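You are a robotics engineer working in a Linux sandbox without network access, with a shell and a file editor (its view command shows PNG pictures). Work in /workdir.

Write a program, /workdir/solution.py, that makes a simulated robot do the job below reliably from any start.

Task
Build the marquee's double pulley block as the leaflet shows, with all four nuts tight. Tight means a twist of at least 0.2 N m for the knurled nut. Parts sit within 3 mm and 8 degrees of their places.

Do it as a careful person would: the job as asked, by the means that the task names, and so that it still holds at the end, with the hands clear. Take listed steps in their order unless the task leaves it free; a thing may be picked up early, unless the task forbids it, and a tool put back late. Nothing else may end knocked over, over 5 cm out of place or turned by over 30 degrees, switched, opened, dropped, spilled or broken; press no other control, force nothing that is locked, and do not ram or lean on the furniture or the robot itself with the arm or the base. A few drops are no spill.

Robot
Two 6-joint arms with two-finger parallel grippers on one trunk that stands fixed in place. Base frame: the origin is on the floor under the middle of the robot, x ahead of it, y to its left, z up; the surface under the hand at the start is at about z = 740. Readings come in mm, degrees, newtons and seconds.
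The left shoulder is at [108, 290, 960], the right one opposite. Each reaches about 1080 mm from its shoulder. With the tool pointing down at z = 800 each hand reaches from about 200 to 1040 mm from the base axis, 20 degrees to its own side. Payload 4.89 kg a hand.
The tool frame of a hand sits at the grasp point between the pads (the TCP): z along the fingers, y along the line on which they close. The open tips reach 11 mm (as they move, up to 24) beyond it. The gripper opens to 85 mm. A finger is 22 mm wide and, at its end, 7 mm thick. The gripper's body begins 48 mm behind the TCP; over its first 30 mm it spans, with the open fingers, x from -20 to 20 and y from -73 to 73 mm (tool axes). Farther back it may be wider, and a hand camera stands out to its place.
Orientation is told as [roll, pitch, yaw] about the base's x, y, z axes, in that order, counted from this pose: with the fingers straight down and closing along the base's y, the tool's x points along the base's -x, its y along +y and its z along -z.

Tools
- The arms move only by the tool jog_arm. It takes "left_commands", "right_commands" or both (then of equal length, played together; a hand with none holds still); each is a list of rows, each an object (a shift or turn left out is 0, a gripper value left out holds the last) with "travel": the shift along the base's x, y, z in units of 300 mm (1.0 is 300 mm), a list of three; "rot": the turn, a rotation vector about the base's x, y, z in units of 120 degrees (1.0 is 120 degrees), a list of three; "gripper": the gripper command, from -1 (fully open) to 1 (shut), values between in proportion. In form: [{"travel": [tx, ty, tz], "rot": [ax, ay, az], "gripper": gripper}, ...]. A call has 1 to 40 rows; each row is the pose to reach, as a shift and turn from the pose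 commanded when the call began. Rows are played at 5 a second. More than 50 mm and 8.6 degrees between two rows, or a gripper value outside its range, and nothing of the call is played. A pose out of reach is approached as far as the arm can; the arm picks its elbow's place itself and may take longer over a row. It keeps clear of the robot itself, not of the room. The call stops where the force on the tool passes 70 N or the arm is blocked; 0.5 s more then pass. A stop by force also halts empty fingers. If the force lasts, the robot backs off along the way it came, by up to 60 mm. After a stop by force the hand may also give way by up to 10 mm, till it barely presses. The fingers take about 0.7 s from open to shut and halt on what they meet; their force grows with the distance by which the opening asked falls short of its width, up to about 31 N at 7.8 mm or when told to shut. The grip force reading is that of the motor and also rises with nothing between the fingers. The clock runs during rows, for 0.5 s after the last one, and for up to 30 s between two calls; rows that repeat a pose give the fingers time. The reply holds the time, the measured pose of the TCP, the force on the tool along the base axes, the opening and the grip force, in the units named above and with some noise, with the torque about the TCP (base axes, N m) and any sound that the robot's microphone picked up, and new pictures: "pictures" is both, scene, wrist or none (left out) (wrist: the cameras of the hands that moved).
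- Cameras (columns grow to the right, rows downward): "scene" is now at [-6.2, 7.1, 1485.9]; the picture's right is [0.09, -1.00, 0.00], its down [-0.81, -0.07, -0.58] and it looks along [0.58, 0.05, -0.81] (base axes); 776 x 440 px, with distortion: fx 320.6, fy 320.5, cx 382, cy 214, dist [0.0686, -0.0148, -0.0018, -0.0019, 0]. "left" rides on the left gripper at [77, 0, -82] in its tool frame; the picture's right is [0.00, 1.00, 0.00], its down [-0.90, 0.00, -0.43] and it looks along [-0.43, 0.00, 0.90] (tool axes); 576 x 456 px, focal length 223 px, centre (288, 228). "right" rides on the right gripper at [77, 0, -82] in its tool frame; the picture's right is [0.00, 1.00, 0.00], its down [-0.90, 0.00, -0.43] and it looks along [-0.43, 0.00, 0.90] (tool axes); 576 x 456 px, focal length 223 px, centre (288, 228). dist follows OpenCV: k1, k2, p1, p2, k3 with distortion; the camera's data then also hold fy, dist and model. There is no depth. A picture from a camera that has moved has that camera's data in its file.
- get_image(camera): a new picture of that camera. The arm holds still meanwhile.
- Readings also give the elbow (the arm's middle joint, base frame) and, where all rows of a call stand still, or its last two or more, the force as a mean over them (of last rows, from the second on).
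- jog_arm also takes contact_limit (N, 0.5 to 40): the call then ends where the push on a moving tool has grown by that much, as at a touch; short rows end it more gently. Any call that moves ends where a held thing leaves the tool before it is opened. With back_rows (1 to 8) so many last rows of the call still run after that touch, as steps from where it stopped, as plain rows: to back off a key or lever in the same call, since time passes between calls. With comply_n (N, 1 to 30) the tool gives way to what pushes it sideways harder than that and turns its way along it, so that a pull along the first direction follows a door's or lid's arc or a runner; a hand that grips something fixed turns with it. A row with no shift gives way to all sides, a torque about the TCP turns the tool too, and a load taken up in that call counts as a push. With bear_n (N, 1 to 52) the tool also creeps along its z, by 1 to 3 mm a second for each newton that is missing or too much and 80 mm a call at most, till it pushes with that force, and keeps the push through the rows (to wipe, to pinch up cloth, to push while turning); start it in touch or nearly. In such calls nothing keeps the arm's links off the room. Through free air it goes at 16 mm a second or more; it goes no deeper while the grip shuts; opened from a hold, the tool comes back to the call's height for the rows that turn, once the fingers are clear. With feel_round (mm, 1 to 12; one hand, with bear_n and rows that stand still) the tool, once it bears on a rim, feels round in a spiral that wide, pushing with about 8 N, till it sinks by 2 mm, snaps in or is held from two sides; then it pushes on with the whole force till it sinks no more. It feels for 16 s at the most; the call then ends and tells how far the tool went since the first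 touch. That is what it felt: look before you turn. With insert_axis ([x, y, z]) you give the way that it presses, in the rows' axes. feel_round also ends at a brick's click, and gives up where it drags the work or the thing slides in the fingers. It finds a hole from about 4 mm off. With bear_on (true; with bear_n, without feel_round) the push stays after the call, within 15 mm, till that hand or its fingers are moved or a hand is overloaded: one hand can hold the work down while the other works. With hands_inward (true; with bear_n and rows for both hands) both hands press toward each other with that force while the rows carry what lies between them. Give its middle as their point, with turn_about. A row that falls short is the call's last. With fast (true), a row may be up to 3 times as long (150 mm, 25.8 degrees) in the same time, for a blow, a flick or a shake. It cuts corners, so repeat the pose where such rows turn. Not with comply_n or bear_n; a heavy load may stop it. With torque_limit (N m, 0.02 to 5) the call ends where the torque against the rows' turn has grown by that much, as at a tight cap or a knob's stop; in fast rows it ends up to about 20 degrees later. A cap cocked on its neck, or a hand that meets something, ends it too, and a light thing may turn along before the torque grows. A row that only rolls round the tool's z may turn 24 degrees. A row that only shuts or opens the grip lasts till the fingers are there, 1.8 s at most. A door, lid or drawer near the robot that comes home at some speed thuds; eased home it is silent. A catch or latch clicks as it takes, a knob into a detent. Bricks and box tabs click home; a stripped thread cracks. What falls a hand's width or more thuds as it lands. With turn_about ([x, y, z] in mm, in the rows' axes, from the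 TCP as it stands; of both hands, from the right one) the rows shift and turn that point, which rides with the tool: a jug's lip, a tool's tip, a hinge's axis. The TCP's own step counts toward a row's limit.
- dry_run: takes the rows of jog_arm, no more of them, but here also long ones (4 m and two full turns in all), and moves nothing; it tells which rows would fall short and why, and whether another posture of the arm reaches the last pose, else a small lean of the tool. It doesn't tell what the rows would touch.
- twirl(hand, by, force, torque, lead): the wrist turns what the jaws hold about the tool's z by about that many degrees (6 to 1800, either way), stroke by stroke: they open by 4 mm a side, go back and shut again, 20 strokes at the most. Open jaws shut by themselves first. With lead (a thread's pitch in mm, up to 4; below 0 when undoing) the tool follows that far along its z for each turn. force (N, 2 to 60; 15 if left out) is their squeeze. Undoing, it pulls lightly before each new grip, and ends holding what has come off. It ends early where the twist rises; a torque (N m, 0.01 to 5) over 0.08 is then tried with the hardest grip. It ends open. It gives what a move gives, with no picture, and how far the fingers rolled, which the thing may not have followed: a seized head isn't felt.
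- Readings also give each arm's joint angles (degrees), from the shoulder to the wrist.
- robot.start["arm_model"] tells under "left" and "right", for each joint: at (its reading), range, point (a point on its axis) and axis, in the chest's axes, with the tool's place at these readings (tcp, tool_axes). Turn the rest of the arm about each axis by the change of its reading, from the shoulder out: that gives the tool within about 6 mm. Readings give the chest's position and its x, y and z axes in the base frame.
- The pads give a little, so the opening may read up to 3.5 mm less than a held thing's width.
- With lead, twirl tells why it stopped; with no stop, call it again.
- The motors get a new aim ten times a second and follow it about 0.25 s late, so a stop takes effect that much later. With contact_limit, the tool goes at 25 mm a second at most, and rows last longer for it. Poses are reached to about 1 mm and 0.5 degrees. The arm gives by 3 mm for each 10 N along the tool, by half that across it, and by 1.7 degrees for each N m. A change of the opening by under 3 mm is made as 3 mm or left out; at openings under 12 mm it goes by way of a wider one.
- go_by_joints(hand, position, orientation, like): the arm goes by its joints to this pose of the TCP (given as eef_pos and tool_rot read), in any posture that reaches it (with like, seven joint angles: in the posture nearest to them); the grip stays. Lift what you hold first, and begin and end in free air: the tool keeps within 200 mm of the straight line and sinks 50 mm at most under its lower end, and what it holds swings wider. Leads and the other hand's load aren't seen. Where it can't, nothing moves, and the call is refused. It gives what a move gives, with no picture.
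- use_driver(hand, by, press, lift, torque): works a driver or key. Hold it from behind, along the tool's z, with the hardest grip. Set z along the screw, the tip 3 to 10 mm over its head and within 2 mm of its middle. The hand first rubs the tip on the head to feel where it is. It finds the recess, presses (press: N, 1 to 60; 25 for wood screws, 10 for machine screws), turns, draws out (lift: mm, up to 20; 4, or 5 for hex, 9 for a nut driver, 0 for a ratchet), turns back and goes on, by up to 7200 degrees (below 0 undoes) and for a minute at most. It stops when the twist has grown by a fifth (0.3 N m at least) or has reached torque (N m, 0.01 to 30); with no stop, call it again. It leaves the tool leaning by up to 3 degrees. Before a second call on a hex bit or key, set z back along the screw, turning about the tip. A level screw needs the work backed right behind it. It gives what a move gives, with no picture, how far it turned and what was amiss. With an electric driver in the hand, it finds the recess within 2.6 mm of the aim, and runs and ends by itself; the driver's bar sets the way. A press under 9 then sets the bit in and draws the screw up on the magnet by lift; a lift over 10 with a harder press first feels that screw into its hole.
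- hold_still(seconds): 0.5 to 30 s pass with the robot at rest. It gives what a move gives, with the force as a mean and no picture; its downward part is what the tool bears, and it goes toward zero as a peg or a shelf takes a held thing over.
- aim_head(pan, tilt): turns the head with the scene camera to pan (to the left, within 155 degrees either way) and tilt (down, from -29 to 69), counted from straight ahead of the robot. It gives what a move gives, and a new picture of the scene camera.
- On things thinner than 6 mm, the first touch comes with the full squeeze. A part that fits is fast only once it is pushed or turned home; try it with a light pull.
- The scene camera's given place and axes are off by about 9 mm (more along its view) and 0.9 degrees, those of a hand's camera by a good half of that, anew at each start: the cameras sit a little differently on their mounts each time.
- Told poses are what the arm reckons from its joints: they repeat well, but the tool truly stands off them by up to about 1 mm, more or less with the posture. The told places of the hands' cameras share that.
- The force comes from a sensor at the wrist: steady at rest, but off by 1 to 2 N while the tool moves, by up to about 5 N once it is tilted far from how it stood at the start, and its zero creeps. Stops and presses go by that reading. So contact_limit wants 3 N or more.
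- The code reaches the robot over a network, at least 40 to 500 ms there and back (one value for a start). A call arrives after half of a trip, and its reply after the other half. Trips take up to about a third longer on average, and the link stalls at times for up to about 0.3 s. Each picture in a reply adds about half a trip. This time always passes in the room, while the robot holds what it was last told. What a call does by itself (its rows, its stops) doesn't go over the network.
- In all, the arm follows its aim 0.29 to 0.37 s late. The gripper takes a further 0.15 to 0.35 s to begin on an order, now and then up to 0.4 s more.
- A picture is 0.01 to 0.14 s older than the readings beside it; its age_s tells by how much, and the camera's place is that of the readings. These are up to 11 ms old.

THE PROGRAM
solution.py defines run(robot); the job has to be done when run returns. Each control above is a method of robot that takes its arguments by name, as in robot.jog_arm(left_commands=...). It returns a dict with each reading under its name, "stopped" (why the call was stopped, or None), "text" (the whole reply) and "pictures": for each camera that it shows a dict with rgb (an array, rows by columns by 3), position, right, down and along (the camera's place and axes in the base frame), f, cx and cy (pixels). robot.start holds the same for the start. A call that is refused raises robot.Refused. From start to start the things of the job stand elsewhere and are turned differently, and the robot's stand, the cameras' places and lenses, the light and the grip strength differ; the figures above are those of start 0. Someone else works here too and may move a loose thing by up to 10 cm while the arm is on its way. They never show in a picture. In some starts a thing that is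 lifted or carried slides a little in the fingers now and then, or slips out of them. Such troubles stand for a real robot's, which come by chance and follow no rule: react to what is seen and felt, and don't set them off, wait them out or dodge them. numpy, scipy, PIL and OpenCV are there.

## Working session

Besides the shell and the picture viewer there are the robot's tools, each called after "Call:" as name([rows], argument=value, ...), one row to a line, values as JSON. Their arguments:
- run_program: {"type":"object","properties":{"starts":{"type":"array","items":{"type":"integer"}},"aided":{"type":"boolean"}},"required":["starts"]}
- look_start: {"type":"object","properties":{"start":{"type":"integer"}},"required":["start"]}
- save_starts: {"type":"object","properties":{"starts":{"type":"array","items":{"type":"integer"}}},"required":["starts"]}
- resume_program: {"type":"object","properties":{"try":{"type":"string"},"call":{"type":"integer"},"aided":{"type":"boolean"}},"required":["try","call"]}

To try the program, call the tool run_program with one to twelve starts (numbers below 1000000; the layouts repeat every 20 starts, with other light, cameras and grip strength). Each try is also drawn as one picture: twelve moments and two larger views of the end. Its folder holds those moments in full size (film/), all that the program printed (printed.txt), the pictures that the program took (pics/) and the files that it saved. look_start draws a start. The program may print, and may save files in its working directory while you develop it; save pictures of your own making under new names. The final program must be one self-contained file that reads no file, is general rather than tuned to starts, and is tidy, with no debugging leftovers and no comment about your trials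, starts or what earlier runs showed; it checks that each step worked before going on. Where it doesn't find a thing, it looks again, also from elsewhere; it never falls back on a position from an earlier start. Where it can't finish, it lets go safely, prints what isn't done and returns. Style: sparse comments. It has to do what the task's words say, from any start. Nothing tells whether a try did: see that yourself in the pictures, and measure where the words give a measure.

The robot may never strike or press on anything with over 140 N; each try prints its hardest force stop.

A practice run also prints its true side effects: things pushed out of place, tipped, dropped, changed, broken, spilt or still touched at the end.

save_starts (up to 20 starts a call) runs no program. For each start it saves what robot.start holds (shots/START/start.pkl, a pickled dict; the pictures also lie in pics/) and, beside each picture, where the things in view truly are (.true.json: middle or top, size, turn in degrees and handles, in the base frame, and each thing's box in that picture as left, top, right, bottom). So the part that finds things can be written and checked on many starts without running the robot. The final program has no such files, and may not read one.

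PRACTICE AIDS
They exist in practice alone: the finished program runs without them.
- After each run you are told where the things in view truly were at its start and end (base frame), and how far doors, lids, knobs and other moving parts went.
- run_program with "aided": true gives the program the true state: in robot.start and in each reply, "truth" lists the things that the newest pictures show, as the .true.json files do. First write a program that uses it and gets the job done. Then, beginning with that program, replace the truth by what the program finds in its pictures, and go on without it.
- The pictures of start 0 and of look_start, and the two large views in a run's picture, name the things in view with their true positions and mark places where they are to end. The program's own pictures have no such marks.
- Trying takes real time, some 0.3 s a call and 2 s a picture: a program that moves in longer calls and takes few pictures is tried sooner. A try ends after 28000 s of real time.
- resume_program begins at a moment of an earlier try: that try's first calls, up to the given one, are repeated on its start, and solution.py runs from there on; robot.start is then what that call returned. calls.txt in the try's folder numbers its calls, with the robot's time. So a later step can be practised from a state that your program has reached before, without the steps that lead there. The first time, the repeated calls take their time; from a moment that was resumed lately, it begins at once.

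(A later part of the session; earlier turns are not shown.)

Call:
look_start(start=7)

```text
time: 0.0
left_eef_pos: [602.8, 319.8, 997.9]
left_tool_rot: [-0.1, 0.0, 0.0]
left_contact_force: [0.0, 0.0, 0.0]
left_moment: [0.0, 0.0, 0.0]
left_grip_width: 85.3
left_gripper_force: 0.1
left_joint angles: [-3.6, 9.3, 0.0, 101.5, 110.9, 89.9, -3.6]
left_elbow: [129.0, 417.0, 1378.8]
right_eef_pos: [553.3, -89.8, 1017.4]
right_tool_rot: [-0.3, -0.2, 0.0]
right_contact_force: [0.0, 0.0, 0.0]
right_moment: [0.0, 0.0, 0.0]
right_grip_width: 85.3
right_gripper_force: 0.1
right_joint angles: [20.9, 14.0, 0.0, 92.7, 106.8, 90.4, 20.9]
right_elbow: [154.2, -376.9, 1372.2]
chest position: [0.1, 0.1, 960.0]
chest axes: [[1.0, 0.0, 0.0], [0.0, 1.0, 0.0], [0.0, 0.0, 1.0]]
head pan, tilt: [-6.6, 54.3]
pictures: runs/002_start7/pics/000_scene.png, runs/002_start7/pics/000_right.png, runs/002_start7/pics/000_left.png
```

View /workdir/runs/002_start7/pics/000_scene.png

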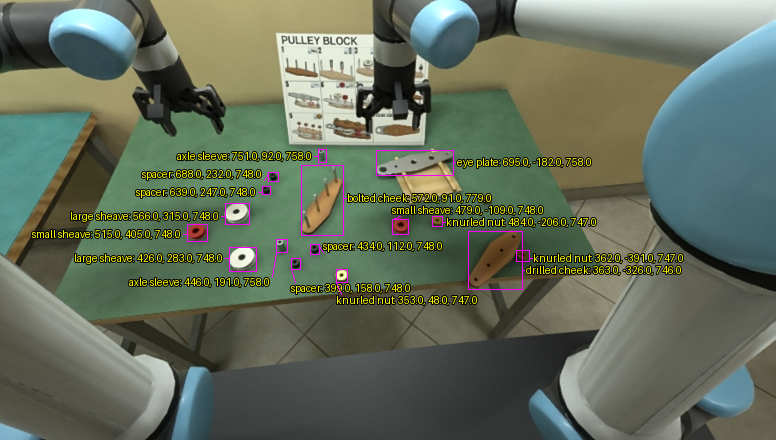

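```bash
cd /workdir; python3 - <<'E'
import cv2,numpy as np
ims=[cv2.imread(f'shots/{i}/pics/000_right.png')[:330] for i in (1,4,6,8,15,17,18,19,2)]
cv2.imwrite(f'pics/m.png',np.vstack([np.hstack(ims[j*3:j*3+3]) for j in range(3)]))
E
```

```text
(no output)
```

View /workdir/pics/m.png

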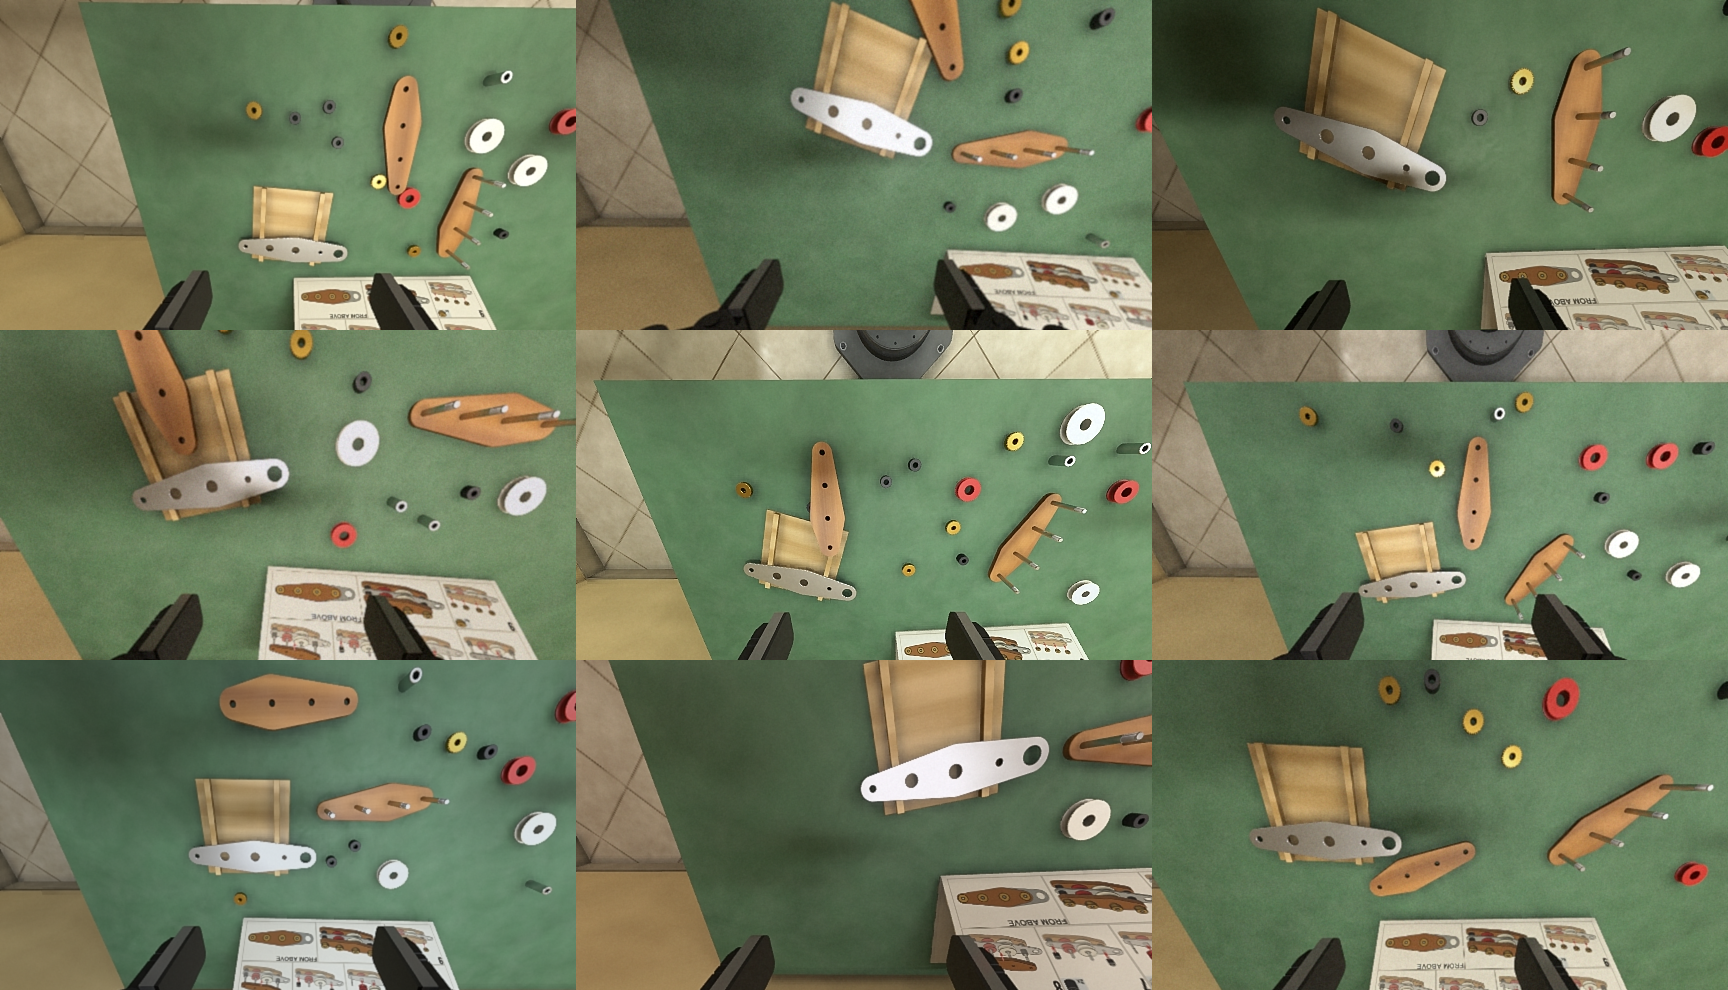

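```bash
cd /workdir; cat > dev.py <<'E'
import numpy as np, pickle, os, time
from scipy.spatial.transform import Rotation as Rot
DOWN=np.diag([-1.,1,-1])
def ori(yaw=0,pitch=0,roll=0): return Rot.from_euler('xyz',[roll,pitch,yaw],degrees=True).as_matrix()@DOWN
class Arm:
    def __init__(s,robot,name):
        s.robot=robot;s.name=name;s.take(robot.start);s.cp=s.p.copy();s.cR=s.R.copy();s.n=0
    def take(s,r):
        n=s.name;s.r=r
        s.p=np.array(r[n+'_eef_pos']);a=r[n+'_tool_rot'];s.R=ori(a[2],a[1],a[0]);s.rot=a
        s.F=np.array(r[n+'_contact_force']);s.M=np.array(r[n+'_moment']);s.w=r[n+'_grip_width'];s.gf=r[n+'_gripper_force']
    def go(s,p=None,R=None,w=None,step=40,hold=0,**kw):
        p=s.cp if p is None else np.array(p,float);R=s.cR if R is None else R
        d=p-s.cp;rv=Rot.from_matrix(R@s.cR.T).as_rotvec(degrees=True)
        n=max(1,int(np.ceil(max(np.linalg.norm(d)/step,np.linalg.norm(rv)/8))))
        rows=[dict(travel=list(d*k/n/300),rot=list(rv*k/n/120)) for k in list(range(1,n+1))+[n]*hold]
        if w is not None:
            for r in rows:r['gripper']=1-2*w/85
        r=s.robot.jog_arm(**{s.name+'_commands':rows},**kw)
        s.take(r);s.cp=p.copy();s.cR=R.copy()
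        if r['stopped']: s.cp=s.p.copy();s.cR=s.R.copy()
        print(s.name,'t',r['time'],'cmd',p.round(1),'err',(s.p-p).round(2),'rot',s.rot,'F',s.F,'M',s.M,'w',s.w,s.gf,r['stopped'])
        return r
    def pic(s,tag):
        r=s.robot.get_image(camera=s.name)
        pickle.dump(dict(r=dict(r),p=s.p,R=s.R,w=s.w),open(f'x_{tag}.pkl','wb'))
        return r
E
cat > solution.py <<'E'
import sys,os,time
sys.path.insert(0,'/workdir')
from dev import *
def run(robot):
    print(os.getcwd(),os.listdir('.'),[a for a in dir(robot) if a[0]!='_'])
    print(robot.start.get('truth'))
    L=Arm(robot,'left');R=Arm(robot,'right')
    t=time.time()
    L.go([700,150,1000],ori(5,-35));r=L.pic('leaf0');print(r['text']);print(r.keys())
    L.go([750,220,980],ori(5,-30));L.pic('leaf1')
    L.go([760,80,980],ori(5,-30));L.pic('leaf2')
    L.go([760,220,900],ori(5,-40));L.pic('leaf3')
    L.go([770,80,900],ori(5,-40));L.pic('leaf4')
    print(time.time()-t)
    L.go([673,105,900],ori(0));L.pic('base0');print(L.r['text'])
    L.go([673,105,850],ori(0));L.pic('base1')
    L.go([673,105,850],ori(-78));L.pic('base2')
    L.go([660,165,830],ori(-78));L.pic('base3')
    L.go([683,55,850],ori(-78));L.pic('base4')
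    L.go([613,302,850],ori(0));L.pic('sl0')
    L.go([613,302,800],ori(0));L.pic('sl1')
    L.go([451,120,800],ori(0));L.pic('sh1')
    L.go([500,400,1000],ori(0))
    R.go([659,-202,850],ori(0));R.pic('eye0')
    R.go([680,-202,800],ori(0));R.pic('eye1')
    R.go([461,-236,800],ori(0))
    R.go([461,-236,770],ori(0));R.pic('nut1')
    R.go([461,-236,820],ori(0))
    R.go([402,-98,800],ori(-56));R.pic('dr1')
    R.go([402,-98,850],ori(0),w=40,hold=4);R.pic('w40')
    R.go(w=20);R.pic('w20')
    R.go(w=0);R.pic('w0')
    print(time.time()-t)
E
```

```text
(no output)
```

Call:
run_program(starts=[0], aided=true)

```text
start 0: the program ran to its end; ended at 42 s after 43 calls; force stops 0; side effects: none; picture: runs/003_start0/film.png
truly, at the start (base frame, mm): bolted cheek middle [673.0, 105.0, 779.0], turned -168.0 degrees; axle sleeve middle [613.0, 302.0, 758.0], turned -6.0 degrees; axle sleeve middle [354.0, 55.0, 758.0], turned -120.0 degrees; large sheave middle [451.0, 120.0, 748.0], turned 79.0 degrees; small sheave middle [409.0, 284.0, 748.0], turned 28.0 degrees; spacer middle [757.0, 289.0, 748.0], turned 45.0 degrees; spacer middle [524.0, 160.0, 748.0], turned 23.0 degrees; large sheave middle [433.0, 405.0, 748.0], turned -89.0 degrees; small sheave middle [368.0, 161.0, 748.0], turned 121.0 degrees; spacer middle [623.0, 230.0, 748.0], turned 153.0 degrees; spacer middle [531.0, 85.0, 748.0], turned 106.0 degrees; eye plate middle [659.0, -202.0, 758.0], turned -93.0 degrees; drilled cheek middle [382.0, -68.0, 746.0], turned -146.0 degrees; knurled nut middle [612.0, -18.0, 747.0], turned -142.0 degrees; knurled nut middle [461.0, -236.0, 747.0], turned -84.0 degrees; knurled nut middle [357.0, -6.0, 747.0], turned 94.0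 degrees
truly, at the end (base frame, mm): bolted cheek middle [673.0, 105.0, 779.0], turned -168.0 degrees; axle sleeve middle [613.0, 302.0, 758.0], turned -6.0 degrees; axle sleeve middle [354.0, 55.0, 758.0], turned -120.0 degrees; large sheave middle [451.0, 120.0, 748.0], turned 79.0 degrees; small sheave middle [409.0, 284.0, 748.0], turned 28.0 degrees; spacer middle [757.0, 289.0, 748.0], turned 45.0 degrees; spacer middle [524.0, 160.0, 748.0], turned 23.0 degrees; large sheave middle [433.0, 405.0, 748.0], turned -89.0 degrees; small sheave middle [368.0, 161.0, 748.0], turned 121.0 degrees; spacer middle [623.0, 230.0, 748.0], turned 153.0 degrees; spacer middle [531.0, 85.0, 748.0], turned 106.0 degrees; eye plate middle [659.0, -202.0, 758.0], turned -93.0 degrees; drilled cheek middle [382.0, -68.0, 746.0], turned -146.0 degrees; knurled nut middle [612.0, -18.0, 747.0], turned -142.0 degrees; knurled nut middle [461.0, -236.0, 747.0], turned -84.0 degrees; knurled nut middle [357.0, -6.0, 747.0], turned 94.0 degrees
, -388.0, 1377.0]
left joints allow a turn about the tool's z of: [190.0, -160.0]
chest position: [0.1, -0.1, 959.9]
chest axes: [[1.0, 0.0, -0.0001], [0.0, 1.0, 0.0001], [0.0001, -0.0001, 1.0]]
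head pan, tilt: [5.1, 54.5]
left t 12.3 cmd [673. 105. 850.] err [0.6 0.3 0.5] rot [0.0, -0.1, 0.1] F [ 0.  -0.3  0.1] M [ 0.05 -0.01  0.03] w 85.2 0.0 None
left t 15.2 cmd [673. 105. 850.] err [0.6 0.2 0.3] rot [0.1, 0.0, -77.9] F [ 0.4 -0.5 -1.1] M [0.06 0.05 0.01] w 85.2 0.0 None
left t 16.4 cmd [660. 165. 830.] err [-0.1 -0.6  0. ] rot [0.1, -0.1, -77.8] F [ 0.8 -0.3  0. ] M [0.05 0.09 0.01] w 85.2 0.0 None
left t 17.8 cmd [683.  55. 850.] err [-0.2 -0.3 -0.2] rot [0.0, 0.2, -77.8] F [ 0.4 -0.3  0.1] M [0.03 0.06 0.02] w 85.2 0.0 None
left t 20.6 cmd [613. 302. 850.] err [-0.1 -0.4  0.1] rot [-0.1, 0.0, -0.1] F [ 0.3 -0.1 -0.3] M [0.01 0.03 0.03] w 85.2 0.1 None
left t 21.9 cmd [613. 302. 800.] err [ 0.4 -0.3 -0.2] rot [-0.1, 0.1, -0.1] F [ 0.7 -0.5 -0.3] M [0.08 0.08 0.02] w 85.2 0.0 None
left t 24.1 cmd [451. 120. 800.] err [-0.2 -0.6 -0.1] rot [0.0, 0.0, -0.1] F [-0.1  0.   0.2] M [0.   0.   0.01] w 85.2 0.1 None
left t 26.7 cmd [ 500.  400. 1000.] err [-0.5  0.   0.2] rot [-0.3, -0.1, -0.1] F [ 0.  -0.5 -0.2] M [ 0.08 -0.01 -0.01] w 85.2 0.0 None
right t 28.6 cmd [ 659. -202.  850.] err [ 0.2 -0.1  0.4] rot [-0.2, 0.1, 0.2] F [ 0.2  0.4 -0.3] M [-0.06  0.06  0.03] w 85.2 0.0 None
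right t 29.9 cmd [ 680. -202.  800.] err [ 0.3  0.1 -0.1] rot [-0.2, 0.1, 0.2] F [-0.2  0.2 -0.1] M [-0.07 -0.03  0.02] w 85.2 0.0 None
right t 31.9 cmd [ 461. -236.  800.] err [-0.2 -0.3  0. ] rot [-0.2, -0.1, 0.2] F [ 0.2  0.1 -0.2] M [-0.02  0.06  0.01] w 85.2 0.1 None
right t 32.8 cmd [ 461. -236.  770.] err [ 0.2 -0.1 -0.1] rot [-0.2, 0.1, 0.2] F [-0.2  0.3 -0.1] M [-0.07 -0.04  0.02] w 85.2 0.1 None
right t 34.0 cmd [ 461. -236.  820.] err [ 0.4 -0.2  0.1] rot [-0.2, -0.1, 0.2] F [ 0.3  0.1 -0.9] M [-0.03  0.04 -0.01] w 85.2 0.2 None
right t 36.1 cmd [402. -98. 800.] err [-0.6  0.5  0.2] rot [0.0, -0.2, -56.1] F [ 0.3  0.  -0.6] M [0.   0.04 0.01] w 85.2 0.1 None
right t 39.2 cmd [402. -98. 850.] err [-0.1  0.4 -0.4] rot [0.2, -0.2, -0.2] F [ 0.3  0.7 -1.1] M [-0.12  0.04 -0.01] w 40.1 0.0 None
right t 40.6 cmd [402. -98. 850.] err [-0.1  0.4 -0.4] rot [0.2, -0.2, -0.2] F [ 0.3  0.9 -0.9] M [-0.17  0.04  0.  ] w 19.9 0.0 None
right t 42.0 cmd [402. -98. 850.] err [-0.1  0.4 -0.4] rot [0.2, -0.2, -0.2] F [ 0.1  0.8 -0.9] M [-0.14  0.02 -0.01] w 0.0 23.3 None
45.27380418777466
```

```bash
cd /workdir; ls runs/003_start0 runs/003_start0/*/; head -c 9000 runs/003_start0/printed.txt | cut -c1-600; head -20 runs/003_start0/calls.txt
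```

```text
runs/003_start0:
calls.txt
film
film.png
pics
printed.txt
solution.py
x_base0.pkl
x_base1.pkl
x_base2.pkl
x_base3.pkl
x_base4.pkl
x_dr1.pkl
x_eye0.pkl
x_eye1.pkl
x_leaf0.pkl
x_leaf1.pkl
x_leaf2.pkl
x_leaf3.pkl
x_leaf4.pkl
x_nut1.pkl
x_sh1.pkl
x_sl0.pkl
x_sl1.pkl
x_w0.pkl
x_w20.pkl
x_w40.pkl

runs/003_start0/film/:
00_0s.png
01_6s.png
02_6s.png
03_11s.png
04_16s.png
05_22s.png
06_22s.png
07_29s.png
08_34s.png
09_39s.png
10_39s.png
11_42s.png

runs/003_start0/pics/:
000_left.json
000_left.png
000_right.json
000_right.png
000_scene.json
000_scene.png
002_left.json
002_left.png
004_left.json
004_left.png
007_left.json
007_left.png
009_left.json
009_left.png
011_left.json
011_left.png
014_left.json
014_left.png
016_left.json
016_left.png
018_left.json
018_left.png
021_left.json
021_left.png
023_left.json
023_left.png
025_left.json
025_left.png
028_left.json
028_left.png
030_left.json
030_left.png
034_right.json
034_right.png
036_right.json
036_right.png
039_right.json
039_right.png
043_right.json
043_right.png
046_right.json
046_right.png
048_right.json
048_right.png
050_right.json
050_right.png
/workdir/runs/003_start0 ['.link', 'solution.py', 'printed.txt', 'pics'] ['Refused', 'start']
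[{'name': 'bolted cheek', 'centre': [673.0, 105.0, 779.0], 'size': [198.0, 62.0, 77.0], 'yaw': -168.0, 'tilt': 0, 'foot_top_z': [740.0, 817.0]}, {'name': 'axle sleeve', 'centre': [613.0, 302.0, 758.0], 'size': [16.0, 16.0, 36.0], 'yaw': -6.0, 'tilt': 0, 'foot_top_z': [740.0, 776.0]}, {'name': 'axle sleeve', 'centre': [354.0, 55.0, 758.0], 'size': [16.0, 16.0, 36.0], 'yaw': -120.0, 'tilt': 0, 'foot_top_z': [740.0, 776.0]}, {'name': 'large sheave', 'centre': [451.0, 120.0, 748.0], 'size': [56.0, 56.0, 16.0], 'yaw': 79.0, 'tilt': 0, 'foot_top_z': [740.0, 755.0]}, {'name': 'small sheave', 'centre'
left t 2.5 cmd [ 700.  150. 1000.] err [-0.4 -0.2  0.1] rot [0.3, -34.8, 5.0] F [ 0.1  0.5 -0.7] M [-0.13 -0.02 -0.05] w 85.2 0.0 None
taken
dict_keys(['stopped', 'text', 'taken', 'truth', 'pictures'])
left t 4.0 cmd [750. 220. 980.] err [ 0.1 -0.4  0.2] rot [0.2, -29.9, 4.9] F [-0.4  0.  -0.8] M [-0.04 -0.14 -0.02] w 85.2 0.0 None
left t 5.6 cmd [760.  80. 980.] err [-0.1 -0.6 -0.6] rot [0.4, -29.9, 4.9] F [-0.4 -0.2 -1. ] M [-0.02 -0.11  0.  ] w 85.2 0.1 None
left t 7.5 cmd [760. 220. 900.] err [-0.1  0.   0.4] rot [0.2, -39.9, 4.7] F [-0.3 -0.3 -1.2] M [-0.01 -0.16  0.02] w 85.2 0.0 None
left t 9.1 cmd [770.  80. 900.] err [-0.4 -0.3 -0.2] rot [-0.1, -40.1, 5.1] F [-0.9 -0.1 -2. ] M [-0.03 -0.25 -0.02] w 85.2 0.0 None
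11.16810917854309
left t 11.1 cmd [673. 105. 900.] err [ 0.1  0.4 -0.5] rot [0.0, -0.2, 0.0] F [-0.4  0.  -0.5] M [ 0.01 -0.06  0.  ] w 85.2 0.1 None
time: 11.1
left_eef_pos: [673.1, 105.4, 899.5]
left_tool_rot: [0.0, -0.2, 0.0]
left_contact_force: [-0.4, 0.0, -0.5]
left_moment: [0.01, -0.06, 0.0]
left_grip_width: 85.2
left_gripper_force: 0.1
left_joint angles: [16.0, 32.2, 0.0, 84.9, 117.3, 90.0, 16.0]
left_elbow: [275.9, 351.1, 1320.0]
right_eef_pos: [547.3, -118.8, 1029.5]
right_tool_rot: [-0.2, 0.0, 0.2]
right_contact_force: [0.2, 0.4, -0.5]
right_moment: [-0.07, 0.05, 0.0]
right_grip_width: 85.2
right_gripper_force: 0.0
right_joint angles: [18.3, 10.8, 0.0, 94.8, 105.6, 90.2, 18.1]
right_elbow: [133.9, -388.0, 1377.0]
left joints allow a turn about the tool's z of: [190.0, -160.0]
chest position: [0.1, -0.1, 959.9]
chest axes: [[1.0, 0.0, -0.0001], [0.0, 1.0, 0.0001], [0.0001, -0.0001, 1.0]]
head pan, tilt: [5.1, 54.5]
left t 12.3 cmd [673. 105. 850.] err [0.6 0.3 0.5] rot [0.0, -0.1, 0.1] F [ 0.  -0.3  0.1] M [ 0.05 -0.01  0.03] w 85.2 0.0 None
left t 15.2 cmd [673. 105. 850.] err [0.6 0.2 0.3] rot [0.1, 0.0, -77.9] F [ 0.4 -0.5 -1.1] M [0.06 0.05 0.01] w 85.2 0.0 None
left t 16.4 cmd [660. 165. 830.] err [-0.1 -0.6  0. ] rot [0.1, -0.1, -77.8] F [ 0.8 -0.3  0. ] M [0.05 0.09 0.01] w 85.2 0.0 None
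left t 17.8 cmd [683.  55. 850.] err [-0.2 -0.3 -0.2] rot [0.0, 0.2, -77.8] F [ 0.4 -0.3  0.1] M [0.03 0.06 0.02] w 85.2 0.0 None
left t 20.6 cmd [613. 302. 850.] err [-0.1 -0.4  0.1] rot [-0.1, 0.0, -0.1] F [ 0.3 -0.1 -0.3] M [0.01 0.03 0.03] w 85.2 0.1 None
left t 21.9 cmd [613. 302. 800.] err [ 0.4 -0.3 -0.2] rot [-0.1, 0.1, -0.1] F [ 0.7 -0.5 -0.3] M [0.08 0.08 0.02] w 85.2 0.0 None
left t 24.1 cmd [451. 120. 800.] err [-0.2 -0.6 -0.1] rot [0.0, 0.0, -0.1] F [-0.1  0.   0.2] M [0.   0.   0.01] w 85.2 0.1 None
left t 26.7 cmd [ 500.  400. 1000.] err [-0.5  0.   0.2] rot [-0.3, -0.1, -0.1] F [ 0.  -0.5 -0.2] M [ 0.08 -0.01 -0.01] w 85.2 0.0 None
right t 28.6 cmd [ 659. -202.  850.] err [ 0.2 -0.1  0.4] rot [-0.2, 0.1, 0.2] F [ 0.2  0.4 -0.3] M [-0.06  0.06  0.03] w 85.2 0.0 None
right t 29.9 cmd [ 680. -202.  800.] err [ 0.3  0.1 -0.1] rot [-0.2, 0.1, 0.2] F [-0.2  0.2 -0.1] M [-0.07 -0.03  0.02] w 85.2 0.0 None
right t 31.9 cmd [ 461. -236.  800.] err [-0.2 -0.3  0. ] rot [-0.2, -0.1, 0.2] F [ 0.2  0.1 -0.2] M [-0.02  0.06  0.01] w 85.2 0.1 None
right t 32.8 cmd [ 461. -236.  770.] err [ 0.2 -0.1 -0.1] rot [-0.2, 0.1, 0.2] F [-0.2  0.3 -0.1] M [-0.07 -0.04  0.02] w 85.2 0.1 None
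right t 34.0 cmd [ 461. -236.  820.] err [ 0.4 -0.2  0.1] rot [-0.2, -0.1, 0.2] F [ 0.3  0.1 -0.9] M [-0.03  0.04 -0.01] w 85.2 0.2 None
right t 36.1 cmd [402. -98. 800.] err [-0.6  0.5  0.2] rot [0.0, -0.2, -56.1] F [ 0.3  0.  -0.6] M [0.   0.04 0.01] w 85.2 0.1 None
right t 39.2 cmd [402. -98. 850.] err [-0.1  0.4 -0.4] rot [0.2, -0.2, -0.2] F [ 0.3  0.7 -1.1] M [-0.12  0.04 -0.01] w 40.1 0.0 None
right t 40.6 cmd [402. -98. 850.] err [-0.1  0.4 -0.4] rot [0.2, -0.2, -0.2] F [ 0.3  0.9 -0.9] M [-0.17  0.04  0.  ] w 19.9 0.0 None
right t 42.0 cmd [402. -98. 850.] err [-0.1  0.4 -0.4] rot [0.2, -0.2, -0.2] F [ 0.1  0.8 -0.9] M [-0.14  0.02 -0.01] w 0.0 23.3 None
45.27380418777466
1 2.5 s jog_arm
2 2.6 s get_image
3 4.0 s jog_arm
4 4.0 s get_image
5 5.6 s jog_arm
6 5.7 s get_image
7 7.5 s jog_arm
8 7.5 s get_image
9 9.1 s jog_arm
10 9.2 s get_image
11 11.1 s jog_arm
12 11.2 s get_image
13 12.3 s jog_arm
14 12.4 s get_image
15 15.2 s jog_arm
16 15.2 s get_image
17 16.4 s jog_arm
18 16.4 s get_image
19 17.8 s jog_arm
20 17.9 s get_image
```

```bash
cd /workdir; cat > mont.py <<'E'
import cv2,numpy as np,pickle
def mont(ims,cols,out,scale=1,rgb=True):
    ims=[cv2.resize(i,None,fx=scale,fy=scale,interpolation=cv2.INTER_CUBIC if scale>1 else cv2.INTER_AREA) for i in ims]
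    h=max(i.shape[0] for i in ims);w=max(i.shape[1] for i in ims)
    rows=(len(ims)+cols-1)//cols
    M=np.zeros((rows*h,cols*w,3),np.uint8)
    for k,i in enumerate(ims):
        if i.ndim==2:i=np.dstack([i]*3)
        M[k//cols*h:k//cols*h+i.shape[0],k%cols*w:k%cols*w+i.shape[1]]=i
    cv2.imwrite(out,M[...,::-1] if rgb else M)
E
python3 - <<'E'
from mont import *
def L(t):
    d=pickle.load(open(f'runs/003_start0/x_{t}.pkl','rb'));return list(d['r']['pictures'].values())[0]['rgb']
mont([L(t)[::-1,::-1][110:] for t in ('leaf1','leaf2','leaf3','leaf4')],2,'pics/a.png',1.6)
mont([L(t)[40:400] for t in ('base1','base2','base3','base4','sl1','sh1')],2,'pics/b.png',1.5)
mont([L(t)[60:420] for t in ('eye0','eye1','nut1','dr1','w20','w0')],2,'pics/c.png',1.5)
E
```

```text
(no output)
```

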